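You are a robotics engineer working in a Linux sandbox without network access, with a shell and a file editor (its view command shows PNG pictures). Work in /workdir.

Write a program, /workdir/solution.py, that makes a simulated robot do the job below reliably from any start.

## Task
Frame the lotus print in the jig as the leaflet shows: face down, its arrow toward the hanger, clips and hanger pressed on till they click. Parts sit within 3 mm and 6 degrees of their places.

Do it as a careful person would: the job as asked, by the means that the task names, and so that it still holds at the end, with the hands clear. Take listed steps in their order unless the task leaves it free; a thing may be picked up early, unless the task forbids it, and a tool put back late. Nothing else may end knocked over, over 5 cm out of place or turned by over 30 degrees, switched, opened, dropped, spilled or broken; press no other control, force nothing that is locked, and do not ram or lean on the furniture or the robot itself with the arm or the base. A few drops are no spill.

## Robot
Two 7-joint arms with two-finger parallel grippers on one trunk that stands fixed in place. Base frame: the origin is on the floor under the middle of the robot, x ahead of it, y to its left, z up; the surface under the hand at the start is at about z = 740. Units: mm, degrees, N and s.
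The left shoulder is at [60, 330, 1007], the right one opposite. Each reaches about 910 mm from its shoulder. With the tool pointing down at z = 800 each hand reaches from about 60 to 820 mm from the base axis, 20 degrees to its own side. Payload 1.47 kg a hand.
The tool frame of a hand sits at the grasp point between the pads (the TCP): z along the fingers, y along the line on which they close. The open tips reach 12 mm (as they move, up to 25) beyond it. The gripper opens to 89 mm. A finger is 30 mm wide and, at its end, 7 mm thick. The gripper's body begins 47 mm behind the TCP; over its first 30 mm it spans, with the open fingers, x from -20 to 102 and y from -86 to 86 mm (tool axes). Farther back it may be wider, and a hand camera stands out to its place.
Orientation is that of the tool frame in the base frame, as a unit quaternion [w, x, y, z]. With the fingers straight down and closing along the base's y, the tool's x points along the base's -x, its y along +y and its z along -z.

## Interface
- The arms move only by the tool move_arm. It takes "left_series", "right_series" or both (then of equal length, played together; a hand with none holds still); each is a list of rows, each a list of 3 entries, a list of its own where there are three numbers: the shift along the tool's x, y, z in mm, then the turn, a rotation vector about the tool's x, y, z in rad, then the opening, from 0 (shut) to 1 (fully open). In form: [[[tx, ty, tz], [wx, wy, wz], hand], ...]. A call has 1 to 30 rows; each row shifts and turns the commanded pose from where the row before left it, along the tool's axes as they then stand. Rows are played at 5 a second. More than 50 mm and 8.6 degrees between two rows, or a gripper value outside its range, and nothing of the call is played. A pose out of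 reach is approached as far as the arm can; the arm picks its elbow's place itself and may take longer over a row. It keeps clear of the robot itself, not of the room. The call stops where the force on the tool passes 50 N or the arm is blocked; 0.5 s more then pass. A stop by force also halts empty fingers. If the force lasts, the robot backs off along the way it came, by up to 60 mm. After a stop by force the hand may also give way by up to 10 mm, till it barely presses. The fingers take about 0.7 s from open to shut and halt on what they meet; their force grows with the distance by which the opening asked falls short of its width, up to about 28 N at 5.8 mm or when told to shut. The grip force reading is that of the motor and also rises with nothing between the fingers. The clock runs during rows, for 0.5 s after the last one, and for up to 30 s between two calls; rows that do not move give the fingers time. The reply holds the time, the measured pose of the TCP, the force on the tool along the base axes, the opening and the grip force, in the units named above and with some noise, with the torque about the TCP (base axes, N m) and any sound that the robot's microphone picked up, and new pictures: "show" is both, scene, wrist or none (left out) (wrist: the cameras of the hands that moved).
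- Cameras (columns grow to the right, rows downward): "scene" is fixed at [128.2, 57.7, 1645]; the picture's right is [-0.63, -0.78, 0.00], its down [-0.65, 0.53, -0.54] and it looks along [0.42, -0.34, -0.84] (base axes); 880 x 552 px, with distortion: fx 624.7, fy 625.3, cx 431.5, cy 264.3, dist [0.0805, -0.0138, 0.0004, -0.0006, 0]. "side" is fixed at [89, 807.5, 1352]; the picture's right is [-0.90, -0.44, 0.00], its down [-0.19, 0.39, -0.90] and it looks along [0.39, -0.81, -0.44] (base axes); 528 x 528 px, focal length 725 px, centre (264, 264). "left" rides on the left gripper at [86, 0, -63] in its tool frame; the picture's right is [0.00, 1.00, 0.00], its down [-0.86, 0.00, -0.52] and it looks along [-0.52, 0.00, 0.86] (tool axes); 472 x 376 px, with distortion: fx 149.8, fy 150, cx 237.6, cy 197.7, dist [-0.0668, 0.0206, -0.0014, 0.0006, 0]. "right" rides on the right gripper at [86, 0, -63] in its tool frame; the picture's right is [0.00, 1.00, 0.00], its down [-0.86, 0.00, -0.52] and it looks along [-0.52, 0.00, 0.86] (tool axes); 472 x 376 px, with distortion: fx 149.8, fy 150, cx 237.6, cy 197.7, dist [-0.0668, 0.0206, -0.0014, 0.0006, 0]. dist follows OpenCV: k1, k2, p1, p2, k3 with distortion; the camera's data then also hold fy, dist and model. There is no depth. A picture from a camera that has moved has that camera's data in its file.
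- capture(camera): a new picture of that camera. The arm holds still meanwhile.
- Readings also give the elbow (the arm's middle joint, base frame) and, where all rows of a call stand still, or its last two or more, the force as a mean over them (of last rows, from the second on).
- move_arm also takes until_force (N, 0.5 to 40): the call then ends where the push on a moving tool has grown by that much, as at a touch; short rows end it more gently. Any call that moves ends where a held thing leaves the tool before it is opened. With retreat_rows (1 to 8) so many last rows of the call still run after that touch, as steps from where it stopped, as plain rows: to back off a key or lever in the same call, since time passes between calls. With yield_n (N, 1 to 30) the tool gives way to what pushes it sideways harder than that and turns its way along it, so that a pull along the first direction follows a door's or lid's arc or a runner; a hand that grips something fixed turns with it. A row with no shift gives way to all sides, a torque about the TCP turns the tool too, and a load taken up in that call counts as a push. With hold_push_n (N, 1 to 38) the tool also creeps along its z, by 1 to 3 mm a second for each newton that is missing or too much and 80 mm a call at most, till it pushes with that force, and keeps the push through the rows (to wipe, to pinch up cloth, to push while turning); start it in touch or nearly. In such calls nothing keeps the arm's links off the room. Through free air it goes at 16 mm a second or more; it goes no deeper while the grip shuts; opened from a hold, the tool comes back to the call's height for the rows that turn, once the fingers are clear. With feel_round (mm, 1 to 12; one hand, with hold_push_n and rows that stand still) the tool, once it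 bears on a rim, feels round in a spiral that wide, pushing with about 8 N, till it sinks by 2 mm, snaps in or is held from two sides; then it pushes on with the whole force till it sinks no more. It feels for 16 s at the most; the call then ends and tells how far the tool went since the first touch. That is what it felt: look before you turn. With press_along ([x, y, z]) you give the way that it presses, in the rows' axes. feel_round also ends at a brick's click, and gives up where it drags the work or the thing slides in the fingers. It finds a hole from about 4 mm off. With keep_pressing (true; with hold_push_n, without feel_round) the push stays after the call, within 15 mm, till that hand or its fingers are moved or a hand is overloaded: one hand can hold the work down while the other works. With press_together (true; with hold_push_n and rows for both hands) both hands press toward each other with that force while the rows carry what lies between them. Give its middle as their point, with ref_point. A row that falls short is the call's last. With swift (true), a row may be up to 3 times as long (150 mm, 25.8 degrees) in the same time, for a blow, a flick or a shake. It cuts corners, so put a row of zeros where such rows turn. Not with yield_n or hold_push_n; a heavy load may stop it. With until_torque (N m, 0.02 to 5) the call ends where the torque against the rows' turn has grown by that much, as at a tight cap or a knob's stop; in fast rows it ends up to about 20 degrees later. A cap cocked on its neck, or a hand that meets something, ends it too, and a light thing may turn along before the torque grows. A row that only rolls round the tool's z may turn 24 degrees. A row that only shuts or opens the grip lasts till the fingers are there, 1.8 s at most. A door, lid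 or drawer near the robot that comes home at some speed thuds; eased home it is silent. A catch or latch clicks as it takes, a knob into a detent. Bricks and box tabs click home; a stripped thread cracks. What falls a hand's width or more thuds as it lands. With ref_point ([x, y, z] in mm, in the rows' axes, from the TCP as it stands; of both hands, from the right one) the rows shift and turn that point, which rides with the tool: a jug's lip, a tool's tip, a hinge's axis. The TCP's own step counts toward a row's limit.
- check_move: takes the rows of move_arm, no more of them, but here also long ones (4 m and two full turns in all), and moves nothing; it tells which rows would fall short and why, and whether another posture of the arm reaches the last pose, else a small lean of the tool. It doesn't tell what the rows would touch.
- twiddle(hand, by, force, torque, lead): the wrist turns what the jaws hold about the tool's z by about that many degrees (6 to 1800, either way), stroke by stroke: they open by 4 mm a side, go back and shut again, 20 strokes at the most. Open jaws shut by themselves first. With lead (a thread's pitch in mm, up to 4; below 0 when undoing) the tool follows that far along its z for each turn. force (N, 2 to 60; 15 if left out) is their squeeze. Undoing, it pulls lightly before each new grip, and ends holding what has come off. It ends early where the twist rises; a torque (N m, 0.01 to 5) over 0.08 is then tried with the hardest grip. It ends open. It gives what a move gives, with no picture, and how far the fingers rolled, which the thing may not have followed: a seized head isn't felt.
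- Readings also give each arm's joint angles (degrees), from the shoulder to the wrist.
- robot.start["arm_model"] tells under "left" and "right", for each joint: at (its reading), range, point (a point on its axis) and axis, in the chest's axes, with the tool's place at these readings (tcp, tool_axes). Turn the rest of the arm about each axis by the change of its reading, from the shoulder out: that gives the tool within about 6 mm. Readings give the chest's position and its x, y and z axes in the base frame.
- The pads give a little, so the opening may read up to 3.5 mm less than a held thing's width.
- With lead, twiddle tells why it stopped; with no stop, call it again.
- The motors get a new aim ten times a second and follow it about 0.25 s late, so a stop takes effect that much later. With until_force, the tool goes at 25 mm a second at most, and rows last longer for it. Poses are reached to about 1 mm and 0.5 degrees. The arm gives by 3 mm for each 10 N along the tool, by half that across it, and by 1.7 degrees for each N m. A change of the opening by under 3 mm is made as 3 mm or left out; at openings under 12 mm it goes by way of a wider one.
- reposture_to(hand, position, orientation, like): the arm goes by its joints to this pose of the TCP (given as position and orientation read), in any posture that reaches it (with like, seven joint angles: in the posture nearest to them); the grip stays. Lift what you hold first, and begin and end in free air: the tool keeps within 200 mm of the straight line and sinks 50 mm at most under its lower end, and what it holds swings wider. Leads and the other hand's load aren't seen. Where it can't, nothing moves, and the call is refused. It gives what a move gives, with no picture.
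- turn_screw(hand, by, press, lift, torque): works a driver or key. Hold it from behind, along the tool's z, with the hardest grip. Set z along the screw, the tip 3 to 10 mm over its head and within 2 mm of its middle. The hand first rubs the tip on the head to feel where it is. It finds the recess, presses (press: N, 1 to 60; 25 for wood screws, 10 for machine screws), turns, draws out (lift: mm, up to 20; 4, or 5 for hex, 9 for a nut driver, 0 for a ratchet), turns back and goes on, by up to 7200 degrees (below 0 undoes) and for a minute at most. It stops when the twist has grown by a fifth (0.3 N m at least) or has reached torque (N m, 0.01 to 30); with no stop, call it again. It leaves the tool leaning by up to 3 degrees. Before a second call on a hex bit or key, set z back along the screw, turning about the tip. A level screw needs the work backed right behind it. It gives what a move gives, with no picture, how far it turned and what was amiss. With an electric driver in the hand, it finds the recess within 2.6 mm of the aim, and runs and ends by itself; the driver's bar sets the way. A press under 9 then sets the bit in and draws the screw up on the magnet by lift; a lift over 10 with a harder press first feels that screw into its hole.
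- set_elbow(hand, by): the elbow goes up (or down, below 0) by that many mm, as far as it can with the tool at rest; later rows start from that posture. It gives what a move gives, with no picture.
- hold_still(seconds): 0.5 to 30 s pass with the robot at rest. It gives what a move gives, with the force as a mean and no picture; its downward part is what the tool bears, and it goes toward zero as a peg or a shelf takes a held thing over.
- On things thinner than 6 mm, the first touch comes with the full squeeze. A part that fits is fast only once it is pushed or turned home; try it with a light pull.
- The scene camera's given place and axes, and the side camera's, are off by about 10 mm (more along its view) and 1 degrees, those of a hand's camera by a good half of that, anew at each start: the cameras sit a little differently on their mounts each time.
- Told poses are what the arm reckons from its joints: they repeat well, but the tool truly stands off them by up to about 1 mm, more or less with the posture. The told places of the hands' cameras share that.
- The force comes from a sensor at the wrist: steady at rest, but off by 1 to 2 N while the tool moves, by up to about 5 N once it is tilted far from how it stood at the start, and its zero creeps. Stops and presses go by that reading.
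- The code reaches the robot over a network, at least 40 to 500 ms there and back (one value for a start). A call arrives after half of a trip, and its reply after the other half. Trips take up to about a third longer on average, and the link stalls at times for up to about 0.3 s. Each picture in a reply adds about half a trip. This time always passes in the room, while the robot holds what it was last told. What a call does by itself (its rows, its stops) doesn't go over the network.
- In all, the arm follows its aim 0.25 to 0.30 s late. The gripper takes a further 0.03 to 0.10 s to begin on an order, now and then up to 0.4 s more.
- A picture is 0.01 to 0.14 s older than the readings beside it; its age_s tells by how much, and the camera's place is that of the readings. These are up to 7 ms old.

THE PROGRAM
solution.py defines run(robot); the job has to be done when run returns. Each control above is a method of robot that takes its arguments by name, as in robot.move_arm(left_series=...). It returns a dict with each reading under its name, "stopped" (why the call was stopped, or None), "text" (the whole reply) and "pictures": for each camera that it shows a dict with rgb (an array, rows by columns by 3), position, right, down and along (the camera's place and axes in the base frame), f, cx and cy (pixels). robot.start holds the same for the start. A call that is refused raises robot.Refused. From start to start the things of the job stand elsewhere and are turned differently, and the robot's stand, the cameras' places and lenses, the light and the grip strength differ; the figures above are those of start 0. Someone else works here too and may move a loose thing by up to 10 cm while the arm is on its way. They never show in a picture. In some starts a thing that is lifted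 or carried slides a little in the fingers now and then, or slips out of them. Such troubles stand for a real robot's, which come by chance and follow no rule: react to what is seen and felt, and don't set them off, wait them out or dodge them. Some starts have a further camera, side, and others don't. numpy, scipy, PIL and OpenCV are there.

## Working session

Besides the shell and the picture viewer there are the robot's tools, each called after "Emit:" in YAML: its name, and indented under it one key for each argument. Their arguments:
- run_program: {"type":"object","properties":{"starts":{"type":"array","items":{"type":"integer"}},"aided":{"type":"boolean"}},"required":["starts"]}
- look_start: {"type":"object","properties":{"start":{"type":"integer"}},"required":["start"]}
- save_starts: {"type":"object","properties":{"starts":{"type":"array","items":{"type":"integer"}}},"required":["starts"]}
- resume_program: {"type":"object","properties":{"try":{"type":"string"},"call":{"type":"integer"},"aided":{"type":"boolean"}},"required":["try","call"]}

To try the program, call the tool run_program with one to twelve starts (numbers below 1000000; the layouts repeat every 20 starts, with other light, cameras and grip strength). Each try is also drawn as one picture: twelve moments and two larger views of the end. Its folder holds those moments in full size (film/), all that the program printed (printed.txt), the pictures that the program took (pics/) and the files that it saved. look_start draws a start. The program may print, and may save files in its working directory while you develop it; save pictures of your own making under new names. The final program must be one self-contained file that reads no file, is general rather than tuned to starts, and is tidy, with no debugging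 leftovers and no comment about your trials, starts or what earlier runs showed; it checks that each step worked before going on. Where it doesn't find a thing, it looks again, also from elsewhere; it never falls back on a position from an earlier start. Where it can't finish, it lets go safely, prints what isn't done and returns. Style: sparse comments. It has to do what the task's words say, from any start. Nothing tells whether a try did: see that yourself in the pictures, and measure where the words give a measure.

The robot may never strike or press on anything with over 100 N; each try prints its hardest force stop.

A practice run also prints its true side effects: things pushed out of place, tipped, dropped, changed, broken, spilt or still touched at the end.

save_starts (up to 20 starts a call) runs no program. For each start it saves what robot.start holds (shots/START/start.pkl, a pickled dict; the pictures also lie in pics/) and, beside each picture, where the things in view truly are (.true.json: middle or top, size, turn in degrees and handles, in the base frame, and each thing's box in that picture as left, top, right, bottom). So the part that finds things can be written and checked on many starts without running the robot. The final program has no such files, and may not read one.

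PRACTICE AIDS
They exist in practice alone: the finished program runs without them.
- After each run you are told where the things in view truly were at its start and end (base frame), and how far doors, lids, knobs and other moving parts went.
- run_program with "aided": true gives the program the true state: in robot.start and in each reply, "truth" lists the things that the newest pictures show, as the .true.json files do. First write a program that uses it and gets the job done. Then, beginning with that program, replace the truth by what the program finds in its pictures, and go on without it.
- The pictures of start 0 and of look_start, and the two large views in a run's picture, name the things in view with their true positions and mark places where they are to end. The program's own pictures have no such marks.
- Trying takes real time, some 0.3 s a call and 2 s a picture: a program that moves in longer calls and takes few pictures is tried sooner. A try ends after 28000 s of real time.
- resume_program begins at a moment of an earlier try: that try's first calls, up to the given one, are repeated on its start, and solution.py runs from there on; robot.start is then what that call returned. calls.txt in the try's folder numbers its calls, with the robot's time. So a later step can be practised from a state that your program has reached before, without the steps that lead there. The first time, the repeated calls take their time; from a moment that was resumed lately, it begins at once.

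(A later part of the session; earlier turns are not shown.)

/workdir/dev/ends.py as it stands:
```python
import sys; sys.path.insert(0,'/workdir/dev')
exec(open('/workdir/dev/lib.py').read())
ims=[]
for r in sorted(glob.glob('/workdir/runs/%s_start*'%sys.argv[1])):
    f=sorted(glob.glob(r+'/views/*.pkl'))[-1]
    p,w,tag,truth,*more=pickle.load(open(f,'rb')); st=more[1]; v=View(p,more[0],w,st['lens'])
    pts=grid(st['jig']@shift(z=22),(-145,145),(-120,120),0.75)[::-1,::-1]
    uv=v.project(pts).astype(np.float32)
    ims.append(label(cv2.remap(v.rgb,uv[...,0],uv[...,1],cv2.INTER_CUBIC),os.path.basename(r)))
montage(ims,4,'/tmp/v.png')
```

Emit:
run_program:
  starts: [112,113,114,115,116,117,119,120,122,125,137,138]

```text
start 112: the program ran to its end; ended at 1406 s after 626 calls; force stops 2, the hardest at 50 N; side effects: none; picture: runs/030_start112/film.png
truly, at the start (base frame, mm): green framing jig middle [508.0, -240.0, 750.0], turned -90.0 degrees; long frame bar middle [518.0, 140.0, 756.0], turned -9.0 degrees; pinned short frame bar middle [507.0, 75.0, 756.0], turned -9.0 degrees; long frame bar middle [544.0, -13.0, 756.0], turned -8.0 degrees; plain short frame bar middle [493.0, -66.0, 754.0], turned 167.0 degrees; clear pane middle [551.0, -545.0, 812.0], turned 89.0 degrees; cream window mount middle [553.0, -425.0, 811.0], turned 89.0 degrees; lotus print middle [551.0, -605.0, 811.0], turned 89.0 degrees; brown backing board middle [552.0, -483.0, 811.0], turned 177.0 degrees; red dovetail key middle [534.0, -377.0, 746.0], turned -16.0 degrees; red dovetail key middle [443.0, -454.0, 754.0], turned -147.0 degrees; red dovetail key middle [503.0, -508.0, 754.0], turned -164.0 degrees; red dovetail key middle [377.0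, -423.0, 754.0], turned 156.0 degrees; black frame clip middle [362.0, -505.0, 755.0], turned -152.0 degrees; black frame clip middle [402.0, -363.0, 746.0], turned 21.0 degrees; black frame clip middle [422.0, -532.0, 755.0], turned -57.0 degrees
truly, at the end (base frame, mm): green framing jig middle [508.0, -239.0, 750.0], turned -90.0 degrees; long frame bar middle [509.0, -163.0, 762.0], turned 180.0 degrees; pinned short frame bar middle [610.0, -239.0, 762.0], turned 90.0 degrees; long frame bar middle [509.0, -315.0, 762.0], turned 0.0 degrees; plain short frame bar middle [407.0, -238.0, 760.0], turned -90.0 degrees; clear pane middle [510.0, -241.0, 757.0], turned -90.0 degrees; cream window mount middle [507.0, -241.0, 760.0], turned -90.0 degrees; lotus print middle [508.0, -241.0, 762.0], turned -90.0 degrees; brown backing board middle [507.0, -240.0, 765.0], turned -90.0 degrees; red dovetail key middle [404.0, -317.0, 762.0], turned -44.0 degrees; red dovetail key middle [613.0, -318.0, 762.0], turned -134.0 degrees; red dovetail key middle [613.0, -160.0, 762.0], turned -47.0 degrees; red dovetail key middle [404.0, -159.0, 762.0], turned 42.0 degrees; black frame clip middle [464.0, -306.0, 775.0], turned 2.0 degrees; black frame clip middle [554.0, -172.0, 775.0], turned 180.0 degrees; black frame clip middle [554.0, -306.0, 775.0], turned 0.0 degrees
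far left clip the clip was missed by the fingers
far left clip the clip was missed by the fingers
far left clip the clip was missed by the fingers
far left clip the clip was missed by the fingers
The print is framed.

start 113: the program ran to its end; ended at 1174 s after 561 calls; force stops 0; side effects: none; picture: runs/030_start113/film.png
truly, at the start (base frame, mm): green framing jig middle [458.0, -240.0, 750.0], turned -90.0 degrees; long frame bar middle [490.0, 132.0, 756.0], turned -5.0 degrees; pinned short frame bar middle [485.0, 66.0, 756.0], turned -5.0 degrees; long frame bar middle [479.0, 0.0, 756.0], turned -5.0 degrees; plain short frame bar middle [474.0, -66.0, 754.0], turned -5.0 degrees; clear pane middle [518.0, -547.0, 812.0], turned 90.0 degrees; cream window mount middle [518.0, -427.0, 811.0], turned 90.0 degrees; lotus print middle [518.0, -607.0, 811.0], turned 90.0 degrees; brown backing board middle [518.0, -485.0, 811.0], turned 172.0 degrees; red dovetail key middle [522.0, -449.0, 754.0], turned 7.0 degrees; red dovetail key middle [282.0, -586.0, 746.0], turned 97.0 degrees; red dovetail key middle [382.0, -496.0, 754.0], turned -21.0 degrees; red dovetail key middle [291.0, -478.0, 750.0], turned 141.0 degrees; black frame clip middle [392.0, -416.0, 755.0], turned 99.0 degrees; black frame clip middle [551.0, -360.0, 747.0], turned 77.0 degrees; black frame clip middle [288.0, -437.0, 747.0], turned 166.0 degrees
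truly, at the end (base frame, mm): green framing jig middle [458.0, -240.0, 750.0], turned -90.0 degrees; long frame bar middle [457.0, -164.0, 762.0], turned 180.0 degrees; pinned short frame bar middle [559.0, -240.0, 762.0], turned 91.0 degrees; long frame bar middle [458.0, -316.0, 762.0], turned 0.0 degrees; plain short frame bar middle [356.0, -240.0, 760.0], turned -90.0 degrees; clear pane middle [457.0, -242.0, 757.0], turned -90.0 degrees; cream window mount middle [458.0, -242.0, 760.0], turned -90.0 degrees; lotus print middle [457.0, -241.0, 762.0], turned -90.0 degrees; brown backing board middle [457.0, -241.0, 765.0], turned -90.0 degrees; red dovetail key middle [560.0, -161.0, 762.0], turned -45.0 degrees; red dovetail key middle [354.0, -319.0, 762.0], turned 137.0 degrees; red dovetail key middle [562.0, -319.0, 762.0], turned -135.0 degrees; red dovetail key middle [353.0, -161.0, 762.0], turned -132.0 degrees; black frame clip middle [503.0, -307.0, 775.0], turned 0.0 degrees; black frame clip middle [502.0, -174.0, 775.0], turned 179.0 degrees; black frame clip middle [412.0, -173.0, 775.0], turned -179.0 degrees
far left key the key is not where it was
far left clip the clip slipped out of the fingers
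The print is framed.

start 114: the program ran to its end; ended at 1062 s after 505 calls; force stops 0; side effects: none; picture: runs/030_start114/film.png
truly, at the start (base frame, mm): green framing jig middle [558.0, -240.0, 750.0], turned -90.0 degrees; long frame bar middle [573.0, 142.0, 756.0], turned 4.0 degrees; pinned short frame bar middle [577.0, 76.0, 756.0], turned 4.0 degrees; long frame bar middle [514.0, 0.0, 756.0], turned -176.0 degrees; plain short frame bar middle [586.0, -55.0, 754.0], turned 4.0 degrees; clear pane middle [618.0, -547.0, 812.0], turned 90.0 degrees; cream window mount middle [618.0, -427.0, 811.0], turned 90.0 degrees; lotus print middle [618.0, -607.0, 811.0], turned 90.0 degrees; brown backing board middle [618.0, -485.0, 811.0], turned 173.0 degrees; red dovetail key middle [433.0, -427.0, 754.0], turned 3.0 degrees; red dovetail key middle [468.0, -401.0, 754.0], turned 4.0 degrees; red dovetail key middle [382.0, -512.0, 749.0], turned -4.0 degrees; red dovetail key middle [527.0, -577.0, 754.0], turned -135.0 degrees; black frame clip middle [420.0, -588.0, 755.0], turned -152.0 degrees; black frame clip middle [478.0, -462.0, 755.0], turned -90.0 degrees; black frame clip middle [437.0, -521.0, 755.0], turned -55.0 degrees
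truly, at the end (base frame, mm): green framing jig middle [558.0, -240.0, 750.0], turned -90.0 degrees; long frame bar middle [557.0, -164.0, 762.0], turned 180.0 degrees; pinned short frame bar middle [659.0, -240.0, 762.0], turned 90.0 degrees; long frame bar middle [557.0, -317.0, 762.0], turned 0.0 degrees; plain short frame bar middle [456.0, -241.0, 760.0], turned -90.0 degrees; clear pane middle [558.0, -242.0, 757.0], turned -90.0 degrees; cream window mount middle [558.0, -242.0, 760.0], turned -90.0 degrees; lotus print middle [559.0, -242.0, 762.0], turned -90.0 degrees; brown backing board middle [557.0, -242.0, 765.0], turned -90.0 degrees; red dovetail key middle [453.0, -162.0, 762.0], turned 47.0 degrees; red dovetail key middle [453.0, -319.0, 762.0], turned -44.0 degrees; red dovetail key middle [662.0, -319.0, 762.0], turned -135.0 degrees; red dovetail key middle [661.0, -162.0, 762.0], turned 137.0 degrees; black frame clip middle [512.0, -307.0, 775.0], turned 1.0 degrees; black frame clip middle [602.0, -174.0, 775.0], turned 180.0 degrees; black frame clip middle [602.0, -307.0, 775.0], turned -1.0 degrees
pane the pane slipped out of the fingers
hanger the hanger slipped out of the fingers
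The print is framed.

start 115: the program ran to its end; ended at 1090 s after 471 calls; force stops 0; side effects: none; picture: runs/030_start115/film.png
truly, at the start (base frame, mm): green framing jig middle [508.0, -190.0, 750.0], turned -90.0 degrees; long frame bar middle [465.0, 187.0, 756.0], turned -2.0 degrees; pinned short frame bar middle [541.0, 118.0, 756.0], turned -2.0 degrees; long frame bar middle [539.0, 52.0, 756.0], turned -2.0 degrees; plain short frame bar middle [537.0, -14.0, 754.0], turned -2.0 degrees; clear pane middle [568.0, -497.0, 812.0], turned 90.0 degrees; cream window mount middle [568.0, -377.0, 811.0], turned 90.0 degrees; lotus print middle [568.0, -557.0, 811.0], turned 90.0 degrees; brown backing board middle [568.0, -435.0, 811.0], turned -179.0 degrees; red dovetail key middle [373.0, -348.0, 754.0], turned 46.0 degrees; red dovetail key middle [341.0, -403.0, 750.0], turned -36.0 degrees; red dovetail key middle [571.0, -403.0, 754.0], turned -95.0 degrees; red dovetail key middle [430.0, -467.0, 754.0], turned -150.0 degrees; black frame clip middle [562.0, -340.0, 755.0], turned 3.0 degrees; black frame clip middle [481.0, -337.0, 755.0], turned 64.0 degrees; black frame clip middle [438.0, -411.0, 755.0], turned 160.0 degrees
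truly, at the end (base frame, mm): green framing jig middle [508.0, -190.0, 750.0], turned -90.0 degrees; long frame bar middle [509.0, -114.0, 762.0], turned -180.0 degrees; pinned short frame bar middle [610.0, -190.0, 762.0], turned 90.0 degrees; long frame bar middle [509.0, -267.0, 762.0], turned 0.0 degrees; plain short frame bar middle [407.0, -190.0, 760.0], turned -90.0 degrees; clear pane middle [510.0, -192.0, 757.0], turned -90.0 degrees; cream window mount middle [507.0, -192.0, 760.0], turned -90.0 degrees; lotus print middle [508.0, -192.0, 762.0], turned -90.0 degrees; brown backing board middle [507.0, -191.0, 765.0], turned -90.0 degrees; red dovetail key middle [613.0, -269.0, 762.0], turned 49.0 degrees; red dovetail key middle [405.0, -111.0, 762.0], turned -138.0 degrees; red dovetail key middle [613.0, -111.0, 762.0], turned 135.0 degrees; red dovetail key middle [404.0, -269.0, 762.0], turned 136.0 degrees; black frame clip middle [554.0, -124.0, 775.0], turned -179.0 degrees; black frame clip middle [554.0, -257.0, 775.0], turned 0.0 degrees; black frame clip middle [464.0, -124.0, 775.0], turned -179.0 degrees
near bar the plain short bar is not where it was
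far left key the key was missed by the fingers
The print is framed.

start 116: the program ran to its end; ended at 1228 s after 560 calls; force stops 0; side effects: none; picture: runs/030_start116/film.png
truly, at the start (base frame, mm): green framing jig middle [608.0, -240.0, 750.0], turned -90.0 degrees; long frame bar middle [607.0, 145.0, 756.0], turned -1.0 degrees; pinned short frame bar middle [605.0, 79.0, 756.0], turned -1.0 degrees; long frame bar middle [604.0, 13.0, 756.0], turned -1.0 degrees; plain short frame bar middle [603.0, -53.0, 754.0], turned -1.0 degrees; clear pane middle [668.0, -547.0, 812.0], turned 90.0 degrees; cream window mount middle [668.0, -427.0, 811.0], turned 90.0 degrees; lotus print middle [668.0, -607.0, 811.0], turned 90.0 degrees; brown backing board middle [668.0, -485.0, 811.0], turned 174.0 degrees; red dovetail key middle [602.0, -450.0, 754.0], turned 36.0 degrees; red dovetail key middle [434.0, -585.0, 749.0], turned -11.0 degrees; red dovetail key middle [474.0, -463.0, 754.0], turned 90.0 degrees; red dovetail key middle [608.0, -374.0, 746.0], turned -180.0 degrees; black frame clip middle [591.0, -573.0, 755.0], turned -104.0 degrees; black frame clip middle [420.0, -474.0, 746.0], turned 66.0 degrees; black frame clip middle [661.0, -373.0, 746.0], turned -4.0 degrees
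truly, at the end (base frame, mm): green framing jig middle [608.0, -240.0, 750.0], turned -90.0 degrees; long frame bar middle [609.0, -163.0, 762.0], turned 180.0 degrees; pinned short frame bar middle [710.0, -239.0, 762.0], turned 90.0 degrees; long frame bar middle [609.0, -316.0, 762.0], turned 0.0 degrees; plain short frame bar middle [506.0, -239.0, 760.0], turned -90.0 degrees; clear pane middle [607.0, -242.0, 757.0], turned -90.0 degrees; cream window mount middle [607.0, -241.0, 760.0], turned -90.0 degrees; lotus print middle [609.0, -241.0, 762.0], turned -90.0 degrees; brown backing board middle [609.0, -241.0, 765.0], turned -90.0 degrees; red dovetail key middle [712.0, -161.0, 762.0], turned -45.0 degrees; red dovetail key middle [713.0, -318.0, 762.0], turned 49.0 degrees; red dovetail key middle [504.0, -160.0, 762.0], turned 42.0 degrees; red dovetail key middle [504.0, -319.0, 762.0], turned -45.0 degrees; black frame clip middle [564.0, -173.0, 775.0], turned -179.0 degrees; black frame clip middle [564.0, -307.0, 775.0], turned 0.0 degrees; black frame clip middle [654.0, -173.0, 775.0], turned -179.0 degrees
near bar the plain short bar does not go down into the jig
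near left clip the clip slipped out of the fingers
far left clip the clip was missed by the fingers
The print is framed.

start 117: the program ran to its end; ended at 917 s after 429 calls; force stops 0; side effects: none; picture: runs/030_start117/film.png
truly, at the start (base frame, mm): green framing jig middle [608.0, -190.0, 750.0], turned -90.0 degrees; long frame bar middle [622.0, 182.0, 756.0], turned 6.0 degrees; pinned short frame bar middle [626.0, 128.0, 756.0], turned 5.0 degrees; long frame bar middle [636.0, 51.0, 756.0], turned 6.0 degrees; plain short frame bar middle [605.0, -11.0, 754.0], turned 11.0 degrees; clear pane middle [673.0, -505.0, 812.0], turned 88.0 degrees; cream window mount middle [677.0, -385.0, 811.0], turned 88.0 degrees; lotus print middle [671.0, -565.0, 811.0], turned 88.0 degrees; brown backing board middle [675.0, -444.0, 811.0], turned 174.0 degrees; red dovetail key middle [553.0, -436.0, 754.0], turned 136.0 degrees; red dovetail key middle [533.0, -400.0, 754.0], turned -6.0 degrees; red dovetail key middle [590.0, -355.0, 754.0], turned 162.0 degrees; red dovetail key middle [600.0, -527.0, 754.0], turned 68.0 degrees; black frame clip middle [532.0, -526.0, 755.0], turned 142.0 degrees; black frame clip middle [630.0, -342.0, 755.0], turned 1.0 degrees; black frame clip middle [456.0, -542.0, 755.0], turned 88.0 degrees
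truly, at the end (base frame, mm): green framing jig middle [608.0, -190.0, 750.0], turned -90.0 degrees; long frame bar middle [608.0, -115.0, 762.0], turned -180.0 degrees; pinned short frame bar middle [708.0, -190.0, 762.0], turned 90.0 degrees; long frame bar middle [608.0, -266.0, 762.0], turned 0.0 degrees; plain short frame bar middle [506.0, -191.0, 760.0], turned -90.0 degrees; clear pane middle [606.0, -192.0, 757.0], turned -90.0 degrees; cream window mount middle [606.0, -192.0, 760.0], turned -90.0 degrees; lotus print middle [607.0, -191.0, 762.0], turned -90.0 degrees; brown backing board middle [606.0, -191.0, 765.0], turned -90.0 degrees; red dovetail key middle [711.0, -269.0, 762.0], turned 47.0 degrees; red dovetail key middle [503.0, -269.0, 762.0], turned 138.0 degrees; red dovetail key middle [503.0, -112.0, 762.0], turned -136.0 degrees; red dovetail key middle [711.0, -112.0, 762.0], turned -45.0 degrees; black frame clip middle [652.0, -257.0, 775.0], turned 1.0 degrees; black frame clip middle [653.0, -124.0, 775.0], turned -180.0 degrees; black frame clip middle [563.0, -257.0, 775.0], turned -1.0 degrees
The print is framed.

start 119: the program ran to its end; ended at 1137 s after 541 calls; force stops 0; side effects: none; picture: runs/030_start119/film.png
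truly, at the start (base frame, mm): green framing jig middle [508.0, -240.0, 750.0], turned -90.0 degrees; long frame bar middle [512.0, 143.0, 756.0], turned -8.0 degrees; pinned short frame bar middle [503.0, 78.0, 756.0], turned -8.0 degrees; long frame bar middle [494.0, 12.0, 756.0], turned -8.0 degrees; plain short frame bar middle [486.0, -53.0, 754.0], turned -8.0 degrees; clear pane middle [568.0, -550.0, 812.0], turned 92.0 degrees; cream window mount middle [563.0, -430.0, 811.0], turned 92.0 degrees; lotus print middle [570.0, -610.0, 811.0], turned 92.0 degrees; brown backing board middle [565.0, -488.0, 811.0], turned 170.0 degrees; red dovetail key middle [532.0, -385.0, 746.0], turned -76.0 degrees; red dovetail key middle [495.0, -384.0, 746.0], turned 180.0 degrees; red dovetail key middle [493.0, -517.0, 754.0], turned -90.0 degrees; red dovetail key middle [403.0, -447.0, 754.0], turned -2.0 degrees; black frame clip middle [501.0, -456.0, 755.0], turned -103.0 degrees; black frame clip middle [335.0, -473.0, 747.0], turned 170.0 degrees; black frame clip middle [340.0, -432.0, 755.0], turned 72.0 degrees
truly, at the end (base frame, mm): green framing jig middle [508.0, -240.0, 750.0], turned -90.0 degrees; long frame bar middle [507.0, -164.0, 762.0], turned -180.0 degrees; pinned short frame bar middle [609.0, -238.0, 762.0], turned 90.0 degrees; long frame bar middle [508.0, -316.0, 762.0], turned 0.0 degrees; plain short frame bar middle [406.0, -241.0, 760.0], turned -90.0 degrees; clear pane middle [508.0, -241.0, 757.0], turned -90.0 degrees; cream window mount middle [509.0, -241.0, 760.0], turned -90.0 degrees; lotus print middle [508.0, -241.0, 762.0], turned -90.0 degrees; brown backing board middle [508.0, -241.0, 765.0], turned -90.0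 degrees; red dovetail key middle [612.0, -318.0, 762.0], turned -132.0 degrees; red dovetail key middle [404.0, -319.0, 762.0], turned 137.0 degrees; red dovetail key middle [611.0, -160.0, 762.0], turned 139.0 degrees; red dovetail key middle [403.0, -162.0, 762.0], turned 45.0 degrees; black frame clip middle [553.0, -306.0, 775.0], turned 0.0 degrees; black frame clip middle [462.0, -174.0, 775.0], turned -179.0 degrees; black frame clip middle [463.0, -307.0, 775.0], turned 0.0 degrees
The print is framed.

start 120: the program ran to its end; ended at 993 s after 459 calls; force stops 0; side effects: none; picture: runs/030_start120/film.png
truly, at the start (base frame, mm): green framing jig middle [558.0, -240.0, 750.0], turned -90.0 degrees; long frame bar middle [594.0, 140.0, 756.0], turned -2.0 degrees; pinned short frame bar middle [592.0, 74.0, 756.0], turned -2.0 degrees; long frame bar middle [513.0, 6.0, 756.0], turned -1.0 degrees; plain short frame bar middle [589.0, -58.0, 754.0], turned -2.0 degrees; clear pane middle [618.0, -546.0, 812.0], turned 90.0 degrees; cream window mount middle [618.0, -427.0, 811.0], turned 90.0 degrees; lotus print middle [618.0, -606.0, 811.0], turned 90.0 degrees; brown backing board middle [618.0, -485.0, 811.0], turned 174.0 degrees; red dovetail key middle [510.0, -455.0, 754.0], turned 0.0 degrees; red dovetail key middle [516.0, -515.0, 754.0], turned 87.0 degrees; red dovetail key middle [591.0, -460.0, 754.0], turned -160.0 degrees; red dovetail key middle [478.0, -372.0, 749.0], turned -122.0 degrees; black frame clip middle [422.0, -515.0, 755.0], turned 30.0 degrees; black frame clip middle [390.0, -444.0, 747.0], turned -176.0 degrees; black frame clip middle [561.0, -576.0, 755.0], turned -78.0 degrees
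truly, at the end (base frame, mm): green framing jig middle [558.0, -240.0, 750.0], turned -90.0 degrees; long frame bar middle [558.0, -164.0, 762.0], turned -180.0 degrees; pinned short frame bar middle [660.0, -239.0, 762.0], turned 90.0 degrees; long frame bar middle [558.0, -316.0, 762.0], turned 0.0 degrees; plain short frame bar middle [456.0, -240.0, 760.0], turned -90.0 degrees; clear pane middle [559.0, -242.0, 757.0], turned -90.0 degrees; cream window mount middle [557.0, -241.0, 760.0], turned -90.0 degrees; lotus print middle [559.0, -241.0, 762.0], turned -90.0 degrees; brown backing board middle [558.0, -241.0, 765.0], turned -90.0 degrees; red dovetail key middle [453.0, -161.0, 762.0], turned 45.0 degrees; red dovetail key middle [454.0, -319.0, 762.0], turned -43.0 degrees; red dovetail key middle [662.0, -160.0, 762.0], turned 136.0 degrees; red dovetail key middle [663.0, -319.0, 762.0], turned 49.0 degrees; black frame clip middle [603.0, -173.0, 775.0], turned 179.0 degrees; black frame clip middle [513.0, -173.0, 775.0], turned -180.0 degrees; black frame clip middle [603.0, -307.0, 775.0], turned 0.0 degrees
The print is framed.

start 122: the program ran to its end; ended at 1031 s after 483 calls; force stops 0; side effects: none; picture: runs/030_start122/film.png
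truly, at the start (base frame, mm): green framing jig middle [608.0, -290.0, 750.0], turned -90.0 degrees; long frame bar middle [664.0, 96.0, 756.0], turned -9.0 degrees; pinned short frame bar middle [639.0, 31.0, 756.0], turned 172.0 degrees; long frame bar middle [643.0, -34.0, 756.0], turned -9.0 degrees; plain short frame bar middle [633.0, -99.0, 754.0], turned -9.0 degrees; clear pane middle [668.0, -597.0, 812.0], turned 90.0 degrees; cream window mount middle [668.0, -477.0, 811.0], turned 90.0 degrees; lotus print middle [668.0, -657.0, 811.0], turned 90.0 degrees; brown backing board middle [668.0, -535.0, 811.0], turned 176.0 degrees; red dovetail key middle [538.0, -612.0, 754.0], turned -108.0 degrees; red dovetail key middle [489.0, -607.0, 754.0], turned -28.0 degrees; red dovetail key middle [451.0, -516.0, 754.0], turned -161.0 degrees; red dovetail key middle [512.0, -472.0, 754.0], turned -91.0 degrees; black frame clip middle [552.0, -445.0, 755.0], turned 67.0 degrees; black frame clip middle [528.0, -512.0, 755.0], turned -90.0 degrees; black frame clip middle [441.0, -649.0, 747.0], turned -172.0 degrees
truly, at the end (base frame, mm): green framing jig middle [608.0, -290.0, 750.0], turned -90.0 degrees; long frame bar middle [607.0, -214.0, 762.0], turned 180.0 degrees; pinned short frame bar middle [709.0, -290.0, 762.0], turned 90.0 degrees; long frame bar middle [608.0, -367.0, 762.0], turned 0.0 degrees; plain short frame bar middle [506.0, -290.0, 760.0], turned -90.0 degrees; clear pane middle [609.0, -292.0, 757.0], turned -90.0 degrees; cream window mount middle [606.0, -292.0, 760.0], turned -90.0 degrees; lotus print middle [608.0, -292.0, 762.0], turned -90.0 degrees; brown backing board middle [607.0, -292.0, 765.0], turned -90.0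 degrees; red dovetail key middle [503.0, -369.0, 762.0], turned 134.0 degrees; red dovetail key middle [711.0, -211.0, 762.0], turned -42.0 degrees; red dovetail key middle [712.0, -369.0, 762.0], turned -135.0 degrees; red dovetail key middle [503.0, -212.0, 762.0], turned 45.0 degrees; black frame clip middle [653.0, -357.0, 775.0], turned 0.0 degrees; black frame clip middle [563.0, -357.0, 775.0], turned 0.0 degrees; black frame clip middle [562.0, -224.0, 775.0], turned -179.0 degrees
The print is framed.

start 125: the program ran to its end; ended at 1027 s after 479 calls; force stops 0; side effects: none; picture: runs/030_start125/film.png
truly, at the start (base frame, mm): green framing jig middle [558.0, -240.0, 750.0], turned -90.0 degrees; long frame bar middle [544.0, 127.0, 756.0], turned -4.0 degrees; pinned short frame bar middle [539.0, 61.0, 756.0], turned -4.0 degrees; long frame bar middle [534.0, -5.0, 756.0], turned -4.0 degrees; plain short frame bar middle [529.0, -71.0, 754.0], turned -4.0 degrees; clear pane middle [618.0, -546.0, 812.0], turned 90.0 degrees; cream window mount middle [618.0, -427.0, 811.0], turned 90.0 degrees; lotus print middle [618.0, -606.0, 811.0], turned 90.0 degrees; brown backing board middle [618.0, -485.0, 811.0], turned 178.0 degrees; red dovetail key middle [426.0, -391.0, 754.0], turned -179.0 degrees; red dovetail key middle [522.0, -577.0, 754.0], turned -133.0 degrees; red dovetail key middle [378.0, -468.0, 746.0], turned -78.0 degrees; red dovetail key middle [572.0, -396.0, 754.0], turned 128.0 degrees; black frame clip middle [465.0, -438.0, 755.0], turned -80.0 degrees; black frame clip middle [505.0, -467.0, 755.0], turned 167.0 degrees; black frame clip middle [372.0, -558.0, 746.0], turned 112.0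 degrees
truly, at the end (base frame, mm): green framing jig middle [558.0, -240.0, 750.0], turned -90.0 degrees; long frame bar middle [559.0, -164.0, 762.0], turned -180.0 degrees; pinned short frame bar middle [660.0, -239.0, 762.0], turned 90.0 degrees; long frame bar middle [558.0, -316.0, 762.0], turned 0.0 degrees; plain short frame bar middle [456.0, -240.0, 760.0], turned -90.0 degrees; clear pane middle [559.0, -242.0, 757.0], turned -90.0 degrees; cream window mount middle [556.0, -242.0, 760.0], turned -90.0 degrees; lotus print middle [558.0, -242.0, 762.0], turned -90.0 degrees; brown backing board middle [557.0, -242.0, 765.0], turned -90.0 degrees; red dovetail key middle [662.0, -319.0, 762.0], turned 45.0 degrees; red dovetail key middle [663.0, -161.0, 762.0], turned -45.0 degrees; red dovetail key middle [453.0, -319.0, 762.0], turned -46.0 degrees; red dovetail key middle [454.0, -161.0, 762.0], turned 42.0 degrees; black frame clip middle [603.0, -307.0, 775.0], turned -3.0 degrees; black frame clip middle [604.0, -173.0, 775.0], turned -179.0 degrees; black frame clip middle [513.0, -307.0, 775.0], turned 0.0 degrees
The print is framed.

start 137: the program ran to its end; ended at 1070 s after 442 calls; force stops 0; side effects: none; picture: runs/030_start137/film.png
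truly, at the start (base frame, mm): green framing jig middle [608.0, -190.0, 750.0], turned -90.0 degrees; long frame bar middle [623.0, 182.0, 756.0], turned 6.0 degrees; pinned short frame bar middle [626.0, 128.0, 756.0], turned 5.0 degrees; long frame bar middle [636.0, 50.0, 756.0], turned 6.0 degrees; plain short frame bar middle [605.0, -11.0, 754.0], turned 11.0 degrees; clear pane middle [673.0, -506.0, 812.0], turned 88.0 degrees; cream window mount middle [677.0, -386.0, 811.0], turned 88.0 degrees; lotus print middle [671.0, -566.0, 811.0], turned 88.0 degrees; brown backing board middle [675.0, -444.0, 811.0], turned 174.0 degrees; red dovetail key middle [553.0, -436.0, 754.0], turned 136.0 degrees; red dovetail key middle [533.0, -400.0, 754.0], turned -6.0 degrees; red dovetail key middle [590.0, -355.0, 754.0], turned 162.0 degrees; red dovetail key middle [600.0, -527.0, 754.0], turned 68.0 degrees; black frame clip middle [532.0, -526.0, 755.0], turned 142.0 degrees; black frame clip middle [630.0, -342.0, 755.0], turned 1.0 degrees; black frame clip middle [456.0, -543.0, 755.0], turned 88.0 degrees
truly, at the end (base frame, mm): green framing jig middle [608.0, -190.0, 750.0], turned -90.0 degrees; long frame bar middle [608.0, -114.0, 762.0], turned -180.0 degrees; pinned short frame bar middle [708.0, -190.0, 762.0], turned 90.0 degrees; long frame bar middle [608.0, -266.0, 762.0], turned 0.0 degrees; plain short frame bar middle [506.0, -190.0, 760.0], turned -90.0 degrees; clear pane middle [607.0, -192.0, 757.0], turned -90.0 degrees; cream window mount middle [607.0, -192.0, 760.0], turned -90.0 degrees; lotus print middle [608.0, -191.0, 762.0], turned -90.0 degrees; brown backing board middle [606.0, -191.0, 765.0], turned -90.0 degrees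; red dovetail key middle [503.0, -269.0, 762.0], turned -43.0 degrees; red dovetail key middle [503.0, -112.0, 762.0], turned -138.0 degrees; red dovetail key middle [712.0, -269.0, 762.0], turned 50.0 degrees; red dovetail key middle [711.0, -111.0, 762.0], turned 131.0 degrees; black frame clip middle [563.0, -257.0, 775.0], turned -2.0 degrees; black frame clip middle [653.0, -257.0, 775.0], turned 0.0 degrees; black frame clip middle [563.0, -124.0, 775.0], turned -178.0 degrees
near right clip the clip is not where it was
The print is framed.

start 138: the program ran to its end; ended at 1276 s after 635 calls; force stops 0; side effects: none; picture: runs/030_start138/film.png
truly, at the start (base frame, mm): green framing jig middle [458.0, -240.0, 750.0], turned -90.0 degrees; long frame bar middle [437.0, 125.0, 756.0], turned -1.0 degrees; pinned short frame bar middle [436.0, 59.0, 756.0], turned -1.0 degrees; long frame bar middle [435.0, -7.0, 756.0], turned -1.0 degrees; plain short frame bar middle [434.0, -73.0, 754.0], turned -1.0 degrees; clear pane middle [518.0, -547.0, 812.0], turned 90.0 degrees; cream window mount middle [518.0, -427.0, 811.0], turned 90.0 degrees; lotus print middle [518.0, -607.0, 811.0], turned 90.0 degrees; brown backing board middle [518.0, -485.0, 811.0], turned 173.0 degrees; red dovetail key middle [391.0, -458.0, 754.0], turned 22.0 degrees; red dovetail key middle [290.0, -516.0, 750.0], turned -1.0 degrees; red dovetail key middle [373.0, -367.0, 746.0], turned -4.0 degrees; red dovetail key middle [533.0, -450.0, 754.0], turned 56.0 degrees; black frame clip middle [326.0, -517.0, 755.0], turned 2.0 degrees; black frame clip middle [289.0, -385.0, 747.0], turned -5.0 degrees; black frame clip middle [323.0,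 -446.0, 755.0], turned -80.0 degrees
truly, at the end (base frame, mm): green framing jig middle [458.0, -240.0, 750.0], turned -90.0 degrees; long frame bar middle [458.0, -163.0, 762.0], turned 180.0 degrees; pinned short frame bar middle [559.0, -239.0, 762.0], turned 90.0 degrees; long frame bar middle [458.0, -316.0, 762.0], turned 0.0 degrees; plain short frame bar middle [356.0, -239.0, 760.0], turned -90.0 degrees; clear pane middle [459.0, -241.0, 757.0], turned -90.0 degrees; cream window mount middle [459.0, -241.0, 760.0], turned -90.0 degrees; lotus print middle [458.0, -241.0, 762.0], turned -90.0 degrees; brown backing board middle [459.0, -241.0, 765.0], turned -90.0 degrees; red dovetail key middle [562.0, -318.0, 762.0], turned -133.0 degrees; red dovetail key middle [353.0, -318.0, 762.0], turned 134.0 degrees; red dovetail key middle [354.0, -161.0, 762.0], turned -137.0 degrees; red dovetail key middle [562.0, -160.0, 762.0], turned -45.0 degrees; black frame clip middle [414.0, -173.0, 775.0], turned -179.0 degrees; black frame clip middle [413.0, -307.0, 775.0], turned -1.0 degrees; black frame clip middle [504.0, -173.0, 775.0], turned -178.0 degrees
near left key the key does not find its place
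The print is framed.
```

```bash
cd /workdir && python3 dev/ends.py 030 && ls runs | tail -15
```

```text
029_start110
029_start111
029_start118
030_start112
030_start113
030_start114
030_start115
030_start116
030_start117
030_start119
030_start120
030_start122
030_start125
030_start137
030_start138
```

View /tmp/v.png

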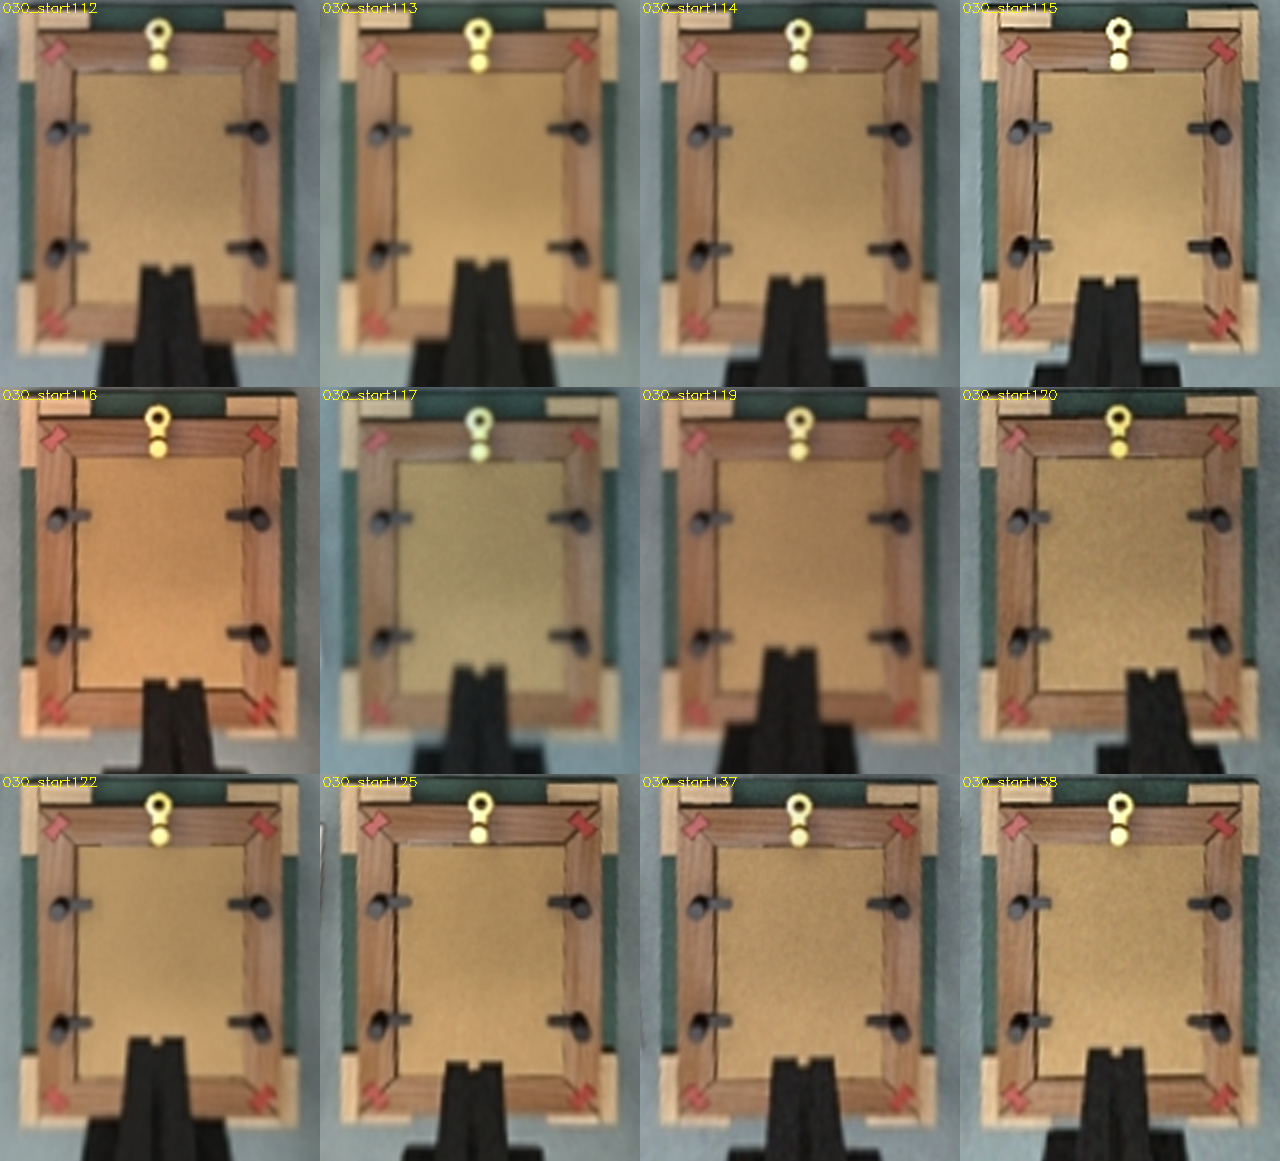

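```bash
cd /workdir && grep -v "File \|\^\|~\|^    \|^$\|Traceback" runs/030_start112/log.txt | awk '/far_left_clip|far left clip/{f=1} f' | head -120 | cut -c1-220
```

```text
[c431 p103] CKPT far left clip 431
[c433 p105] part clip (427.2 -365.3 747.2 y21.9 t90.0) 973 0.97 0.83 0.56
[c433 p105] pinch clip (427.2 -365.3 747.2 y21.9 t90.0) (np.float64(30.7), np.float64(35.7), False) -68.0 [  0.19 -24.    -0.  ] [18.48 -8.35 21.12]
[c437 p106] take clip 30.7 0.0 [ 1.85  0.18 -0.65] [-0.1 -2.6  0.8]
<run_path>.Lost: the clip was missed by the fingers
[c442 p109] part clip (437.9 -360.7 747.2 y37.4 t89.5) 638 1.0 1.11 0.05
[c444 p111] part clip (438.0 -361.2 748.0 y37.3 t89.9) 838 1.0 0.74 -0.1
[c444 p111] part clip (438.0 -361.2 747.8 y37.5 t89.9) 839 1.0 0.75 0.02
[c444 p111] part clip (402.6 -378.4 749.7 y2.3 t120.1) 130 0.89 0.19 2.77
[c444 p111] free part (438.0 -361.2 747.8 y37.5 t89.9) ('(407.9 -366.8 768.0 y-0.7 t180.0)', '(491.9 -367.9 768.0 y-0.7 t180.0)')
[c447 p111] shoved (407.9 -366.8 768.0 y-0.7 t180.0) -3.01 0.0 [ 0.28 -0.51 -0.11] [ 0.  -0.1  0.1]
[c452 p113] part clip (513.2 -359.2 747.2 y17.2 t89.9) 950 1.0 0.78 1.08
[c452 p113] part clip (513.3 -359.2 747.2 y17.7 t89.9) 961 1.0 0.77 0.99
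[c452 p113] part clip (467.4 -379.7 747.8 y-1.5 t95.4) 100 0.71 0.11 -3.23
[c454 p115] part clip (513.2 -359.3 747.2 y17.1 t90.0) 915 1.0 0.75 0.88
[c454 p115] part clip (513.2 -359.3 747.2 y17.1 t90.0) 915 1.0 0.76 0.87
[c454 p115] part clip (472.4 -379.3 747.2 y-3.2 t90.0) 127 0.68 0.13 -2.28
[c454 p115] free part (513.2 -359.3 747.2 y17.1 t90.0) ('(485.2 -365.0 768.0 y-0.7 t180.0)', '(569.2 -366.0 768.0 y-0.7 t180.0)')
[c458 p115] shoved (485.2 -365.0 768.0 y-0.7 t180.0) -1.41 0.0 [-0.56 -0.3   0.29] [-0.3  0.1 -0.2]
[c463 p117] part clip (591.2 -358.6 747.2 y7.7 t89.9) 1045 1.0 0.95 -0.68
[c463 p117] pinch clip (591.2 -358.6 747.2 y7.7 t89.9) (np.float64(30.7), np.float64(38.7), False) -83.0 [ -3.64 -23.97  -0.  ] [18.48 -8.35 21.1 ]
[c467 p118] take clip 30.7 0.0 [ 1.57 -3.1   6.97] [ 0.  -0.1  2.4]
<run_path>.Lost: the clip was missed by the fingers
[c472 p121] part clip (609.4 -358.8 747.2 y2.1 t90.2) 620 1.0 1.1 -0.46
[c474 p123] part clip (609.4 -359.0 747.2 y1.7 t89.7) 1038 0.97 0.84 -0.18
[c474 p123] pinch clip (609.4 -359.0 747.2 y1.7 t89.7) (np.float64(30.7), np.float64(38.7), False) -89.0 [ -3.46 -11.99  -0.  ] [14.86 -8.35 22.41]
[c478 p124] take clip 30.7 0.0 [ 1.03 -1.9   7.61] [-4.5  0.3 10.6]
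<run_path>.Lost: the clip was missed by the fingers
[c483 p127] part clip (621.3 -358.4 752.3 y-5.1 t93.2) 608 1.0 1.1 -0.87
[c485 p129] part clip (621.5 -358.3 752.5 y-5.7 t95.7) 1025 1.0 1.0 -1.33
[c485 p129] free part (621.5 -358.3 752.5 y-5.7 t95.7) ('(601.3 -370.1 774.5 y-90.7 t180.0)', '(635.3 -370.5 774.5 y-90.7 t180.0)')
[c490 p129] shoved (601.3 -370.1 774.5 y-90.7 t180.0) -2.61 0.0 [ 0.16 -0.62  1.39] [-2.2 -0.2  3.5]
[c495 p131] part clip (646.5 -360.5 747.1 y-2.3 t89.9) 1093 0.92 1.01 -0.97
[c495 p131] pinch clip (646.5 -360.5 747.1 y-2.3 t89.9) (np.float64(30.7), np.float64(35.7), False) -92.0 [-6.62  0.   -0.  ] [12.   -8.35 22.22]
[c497 p132] last look clip 1.14 377.66
[c499 p132] take clip 30.7 0.0 [-1.53 -3.92  7.12] [0.1 0.7 5.5]
<run_path>.Lost: the clip was missed by the fingers
[c504 p135] part clip (664.3 -372.5 747.2 y-7.6 t90.1) 681 1.0 1.11 0.42
[c506 p137] part clip (664.1 -373.0 747.5 y-8.4 t93.0) 1275 0.98 1.02 -0.54
[c508 p139] part clip (664.0 -372.5 747.1 y-8.4 t89.8) 1129 1.0 1.0 1.13
[c510 p141] part clip (663.7 -372.4 747.2 y-8.5 t90.1) 1306 0.94 1.01 0.71
[c510 p141] free part (663.7 -372.4 747.2 y-8.5 t90.1) ('(666.7 -343.9 774.5 y-120.7 t180.0)', '(657.0 -360.2 774.5 y-120.7 t180.0)')
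[c514 p141] shoved (666.7 -343.9 774.5 y-120.7 t180.0) -2.91 0.0 [-0.19  0.51  0.29] [ 0.1  0.  -0.2]
[c519 p143] part clip (666.3 -374.7 747.2 y-107.1 t90.0) 805 0.67 0.71 -1.55
[c519 p143] part clip (664.2 -374.1 747.2 y-5.2 t90.2) 1332 1.0 1.04 -0.24
[c521 p145] part clip (664.2 -374.1 747.2 y-6.6 t90.2) 1256 0.94 1.01 0.38
[c521 p145] free part (664.2 -374.1 747.2 y-6.6 t90.2) ('(664.6 -346.1 768.0 y89.3 t180.0)', '(663.5 -430.1 768.0 y89.3 t180.0)')
[c526 p145] shoved (664.6 -346.1 768.0 y89.3 t180.0) 1.29 1.59 [0.79 0.47 1.19] [ 0.  -0.1 -0.1]
[c531 p147] part clip (662.3 -452.7 747.6 y1.9 t94.4) 1129 0.91 0.91 -0.77
[c533 p149] part clip (661.9 -452.4 747.7 y1.6 t94.5) 1026 1.0 1.01 0.72
[c533 p149] free part (661.9 -452.4 747.7 y1.6 t94.5) ('(662.3 -424.4 768.0 y89.3 t180.0)', '(661.3 -508.4 768.0 y89.3 t180.0)')
[c537 p149] shoved (662.3 -424.4 768.0 y89.3 t180.0) -3.31 0.0 [-0.25  0.78 -0.01] [-0.2 -0.3 -0.4]
[c542 p151] part clip (659.7 -529.7 749.7 y2.0 t120.7) 1146 0.97 0.95 1.26
[c544 p153] part clip (659.7 -530.4 749.5 y3.0 t115.9) 1235 0.96 1.0 -0.49
[c544 p153] free part (659.7 -530.4 749.5 y3.0 t115.9) ('(666.0 -502.4 771.5 y89.3 t180.0)', '(665.0 -586.4 771.5 y89.3 t180.0)')
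[c548 p153] shoved (666.0 -502.4 771.5 y89.3 t180.0) -2.91 0.0 [-0.36 -0.27  0.39] [-0.4 -0.3 -0.3]
[c553 p155] part clip (658.5 -609.3 749.8 y3.6 t121.4) 1083 0.95 0.95 -0.83
[c555 p157] part clip (658.6 -609.8 749.5 y3.8 t115.3) 1287 1.0 1.02 -0.69
[c555 p157] free part (658.6 -609.8 749.5 y3.8 t115.3) ('(664.9 -579.9 768.0 y89.3 t180.0)', '(663.9 -663.9 768.0 y89.3 t180.0)')
[c559 p157] shoved (664.9 -579.9 768.0 y89.3 t180.0) -2.31 0.0 [0.1  0.37 0.19] [-0.3 -0.3 -0.3]
[c564 p159] part clip (657.4 -686.0 749.1 y0.2 t88.6) 1207 0.98 1.04 -1.18
[c564 p159] pinch clip (657.4 -686.0 749.1 y0.2 t88.6) (14, 22, False) -90.0 [-3.98 -0.    0.  ] [-13.     0.    19.24]
[c566 p160] last look clip 1.08 297.34
[c568 p160] take clip 14 13.7 [-0.15 -0.25 -0.28] [-0.1 -0.4 -0.3]
[c573 p160] set down clip 65.0 23.58 -0.8 [-0.1 -0.6  0.3]
[c578 p162] part clip (433.4 -12.4 753.1 y-81.3 t0.0) 1656 1.0 1.04 -0.36
[c578 p162] pinch clip (433.4 -12.4 753.1 y-81.3 t0.0) (14, 22, True) -156.0 [ 0. -0.  0.] [ 0.   -0.   24.06]
[c579 p163] last look clip 1.61 383.65
[c581 p163] take clip 14 14.0 [-0.33 -0.06  0.8 ] [-0.2 -0.5 -0.1]
[c583 p164] in hand clip [-1.54 -0.11  0.    0.   -0.    0.02] [0.53]
[c583 p164] pin 0.17
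[c583 p164] seat clip 0 26 [-1.4  -0.15  0.  ] -0.0
[c585 p164] dab clip [-0.1  0. ] [-0.41  0.01  0.89] [ 0.  -0.1  1.5] [0.08, -0.03, 0.0]
[c585 p164] entered clip 1 [-0.41  0.01  0.89] 4.5 0.99 (np.float64(-165.01928118489857), array([-0.,  0., -0.]))
[c589 p166] seated clip [-0.36  0.9   1.16] [-0.13 -0.08 -1.32] 0.77 184.0 [ -1.1   -1.08  -1.13  -1.04  -1.32  15.4  -22.14]
[c591 p166] height far left clip 1.19
[c592 p166] push [ 553.4 -164.5  807.5] [-0.2 -0.2  4.9] False
[c593 p166] push [ 553.3 -164.5  807.4] [-0.4  0.   7.4] False
[c594 p166] push [ 553.3 -164.5  807.2] [-0.6 -0.1 10.4] False
[c595 p166] push [ 553.6 -164.4  807.2] [-1.9 -0.6 13.8] False
[c596 p166] push [ 553.4 -164.4  806.1] [-1.7 -0.6 15.1] True
[c598 p166] CKPT hanger 598
[c600 p168] part hanger (384.1 -678.7 747.2 y5.3 t0.0) 1351 1.0 0.76 -0.23
[c600 p168] part hanger (384.0 -678.7 747.2 y5.3 t0.0) 1279 1.0 0.75 -0.31
[c600 p168] pinch hanger (384.1 -678.7 747.2 y5.3 t0.0) (14, 22, True) 80.0 [ 0. -0.  0.] [-0.    0.   24.06]
[c601 p169] last look hanger 0.99 448.89
[c603 p169] take hanger 14 14.0 [ 0.41 -0.13  0.69] [-0.1 -0.2 -0.4]
[c605 p170] in hand hanger [-1.39 -0.14  0.    0.   -0.    0.01] [0.71]
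[c605 p170] pin 0.18
[c605 p170] seat hanger 0 26 [ 1.64  1.33 -0.  ] 0.0
[c607 p170] dab hanger [-0.1  0. ] [0.46 0.21 4.79] [ 0.  -0.2  0.6] [0.1, 0.0, 0.0]
[c609 p170] dab hanger [-0.4 -0.1] [-0.97  0.14  0.99] [-1.3 -0.5  3.6] [0.07, 0.06, 0.0]
[c609 p170] entered hanger 2 [-0.97  0.14  0.99] 4.79 0.99 (np.float64(74.96974349012375), array([-0.,  0., -0.]))
[c613 p172] seated hanger [-0.29 -1.04  1.69] [ 0.26 -0.1   0.31] 0.76 311.0 [  0.55   0.6    0.31   8.46   0.15  16.55 -13.63]
[c616 p172] height hanger 1.18
[c617 p172] push [ 609.8 -238.8  807.6] [-0.6 -0.2  4.7] False
[c618 p172] push [ 609.7 -238.9  807.5] [-0.9  0.1  7.5] False
[c619 p172] push [ 609.8 -238.9  807.4] [-2.7 -0.2 10.8] False
[c620 p172] push [ 609.7 -238.9  807.3] [-2.1 -0.7 13.2] False
[c621 p172] push [ 609.6 -238.9  807.2] [-1.8 -0.6 15.6] False
[c622 p172] push [ 609.3 -239.3  806.5] [-1.1 -0.2 17. ] True
[c626 p173] real 2245.54 []
```

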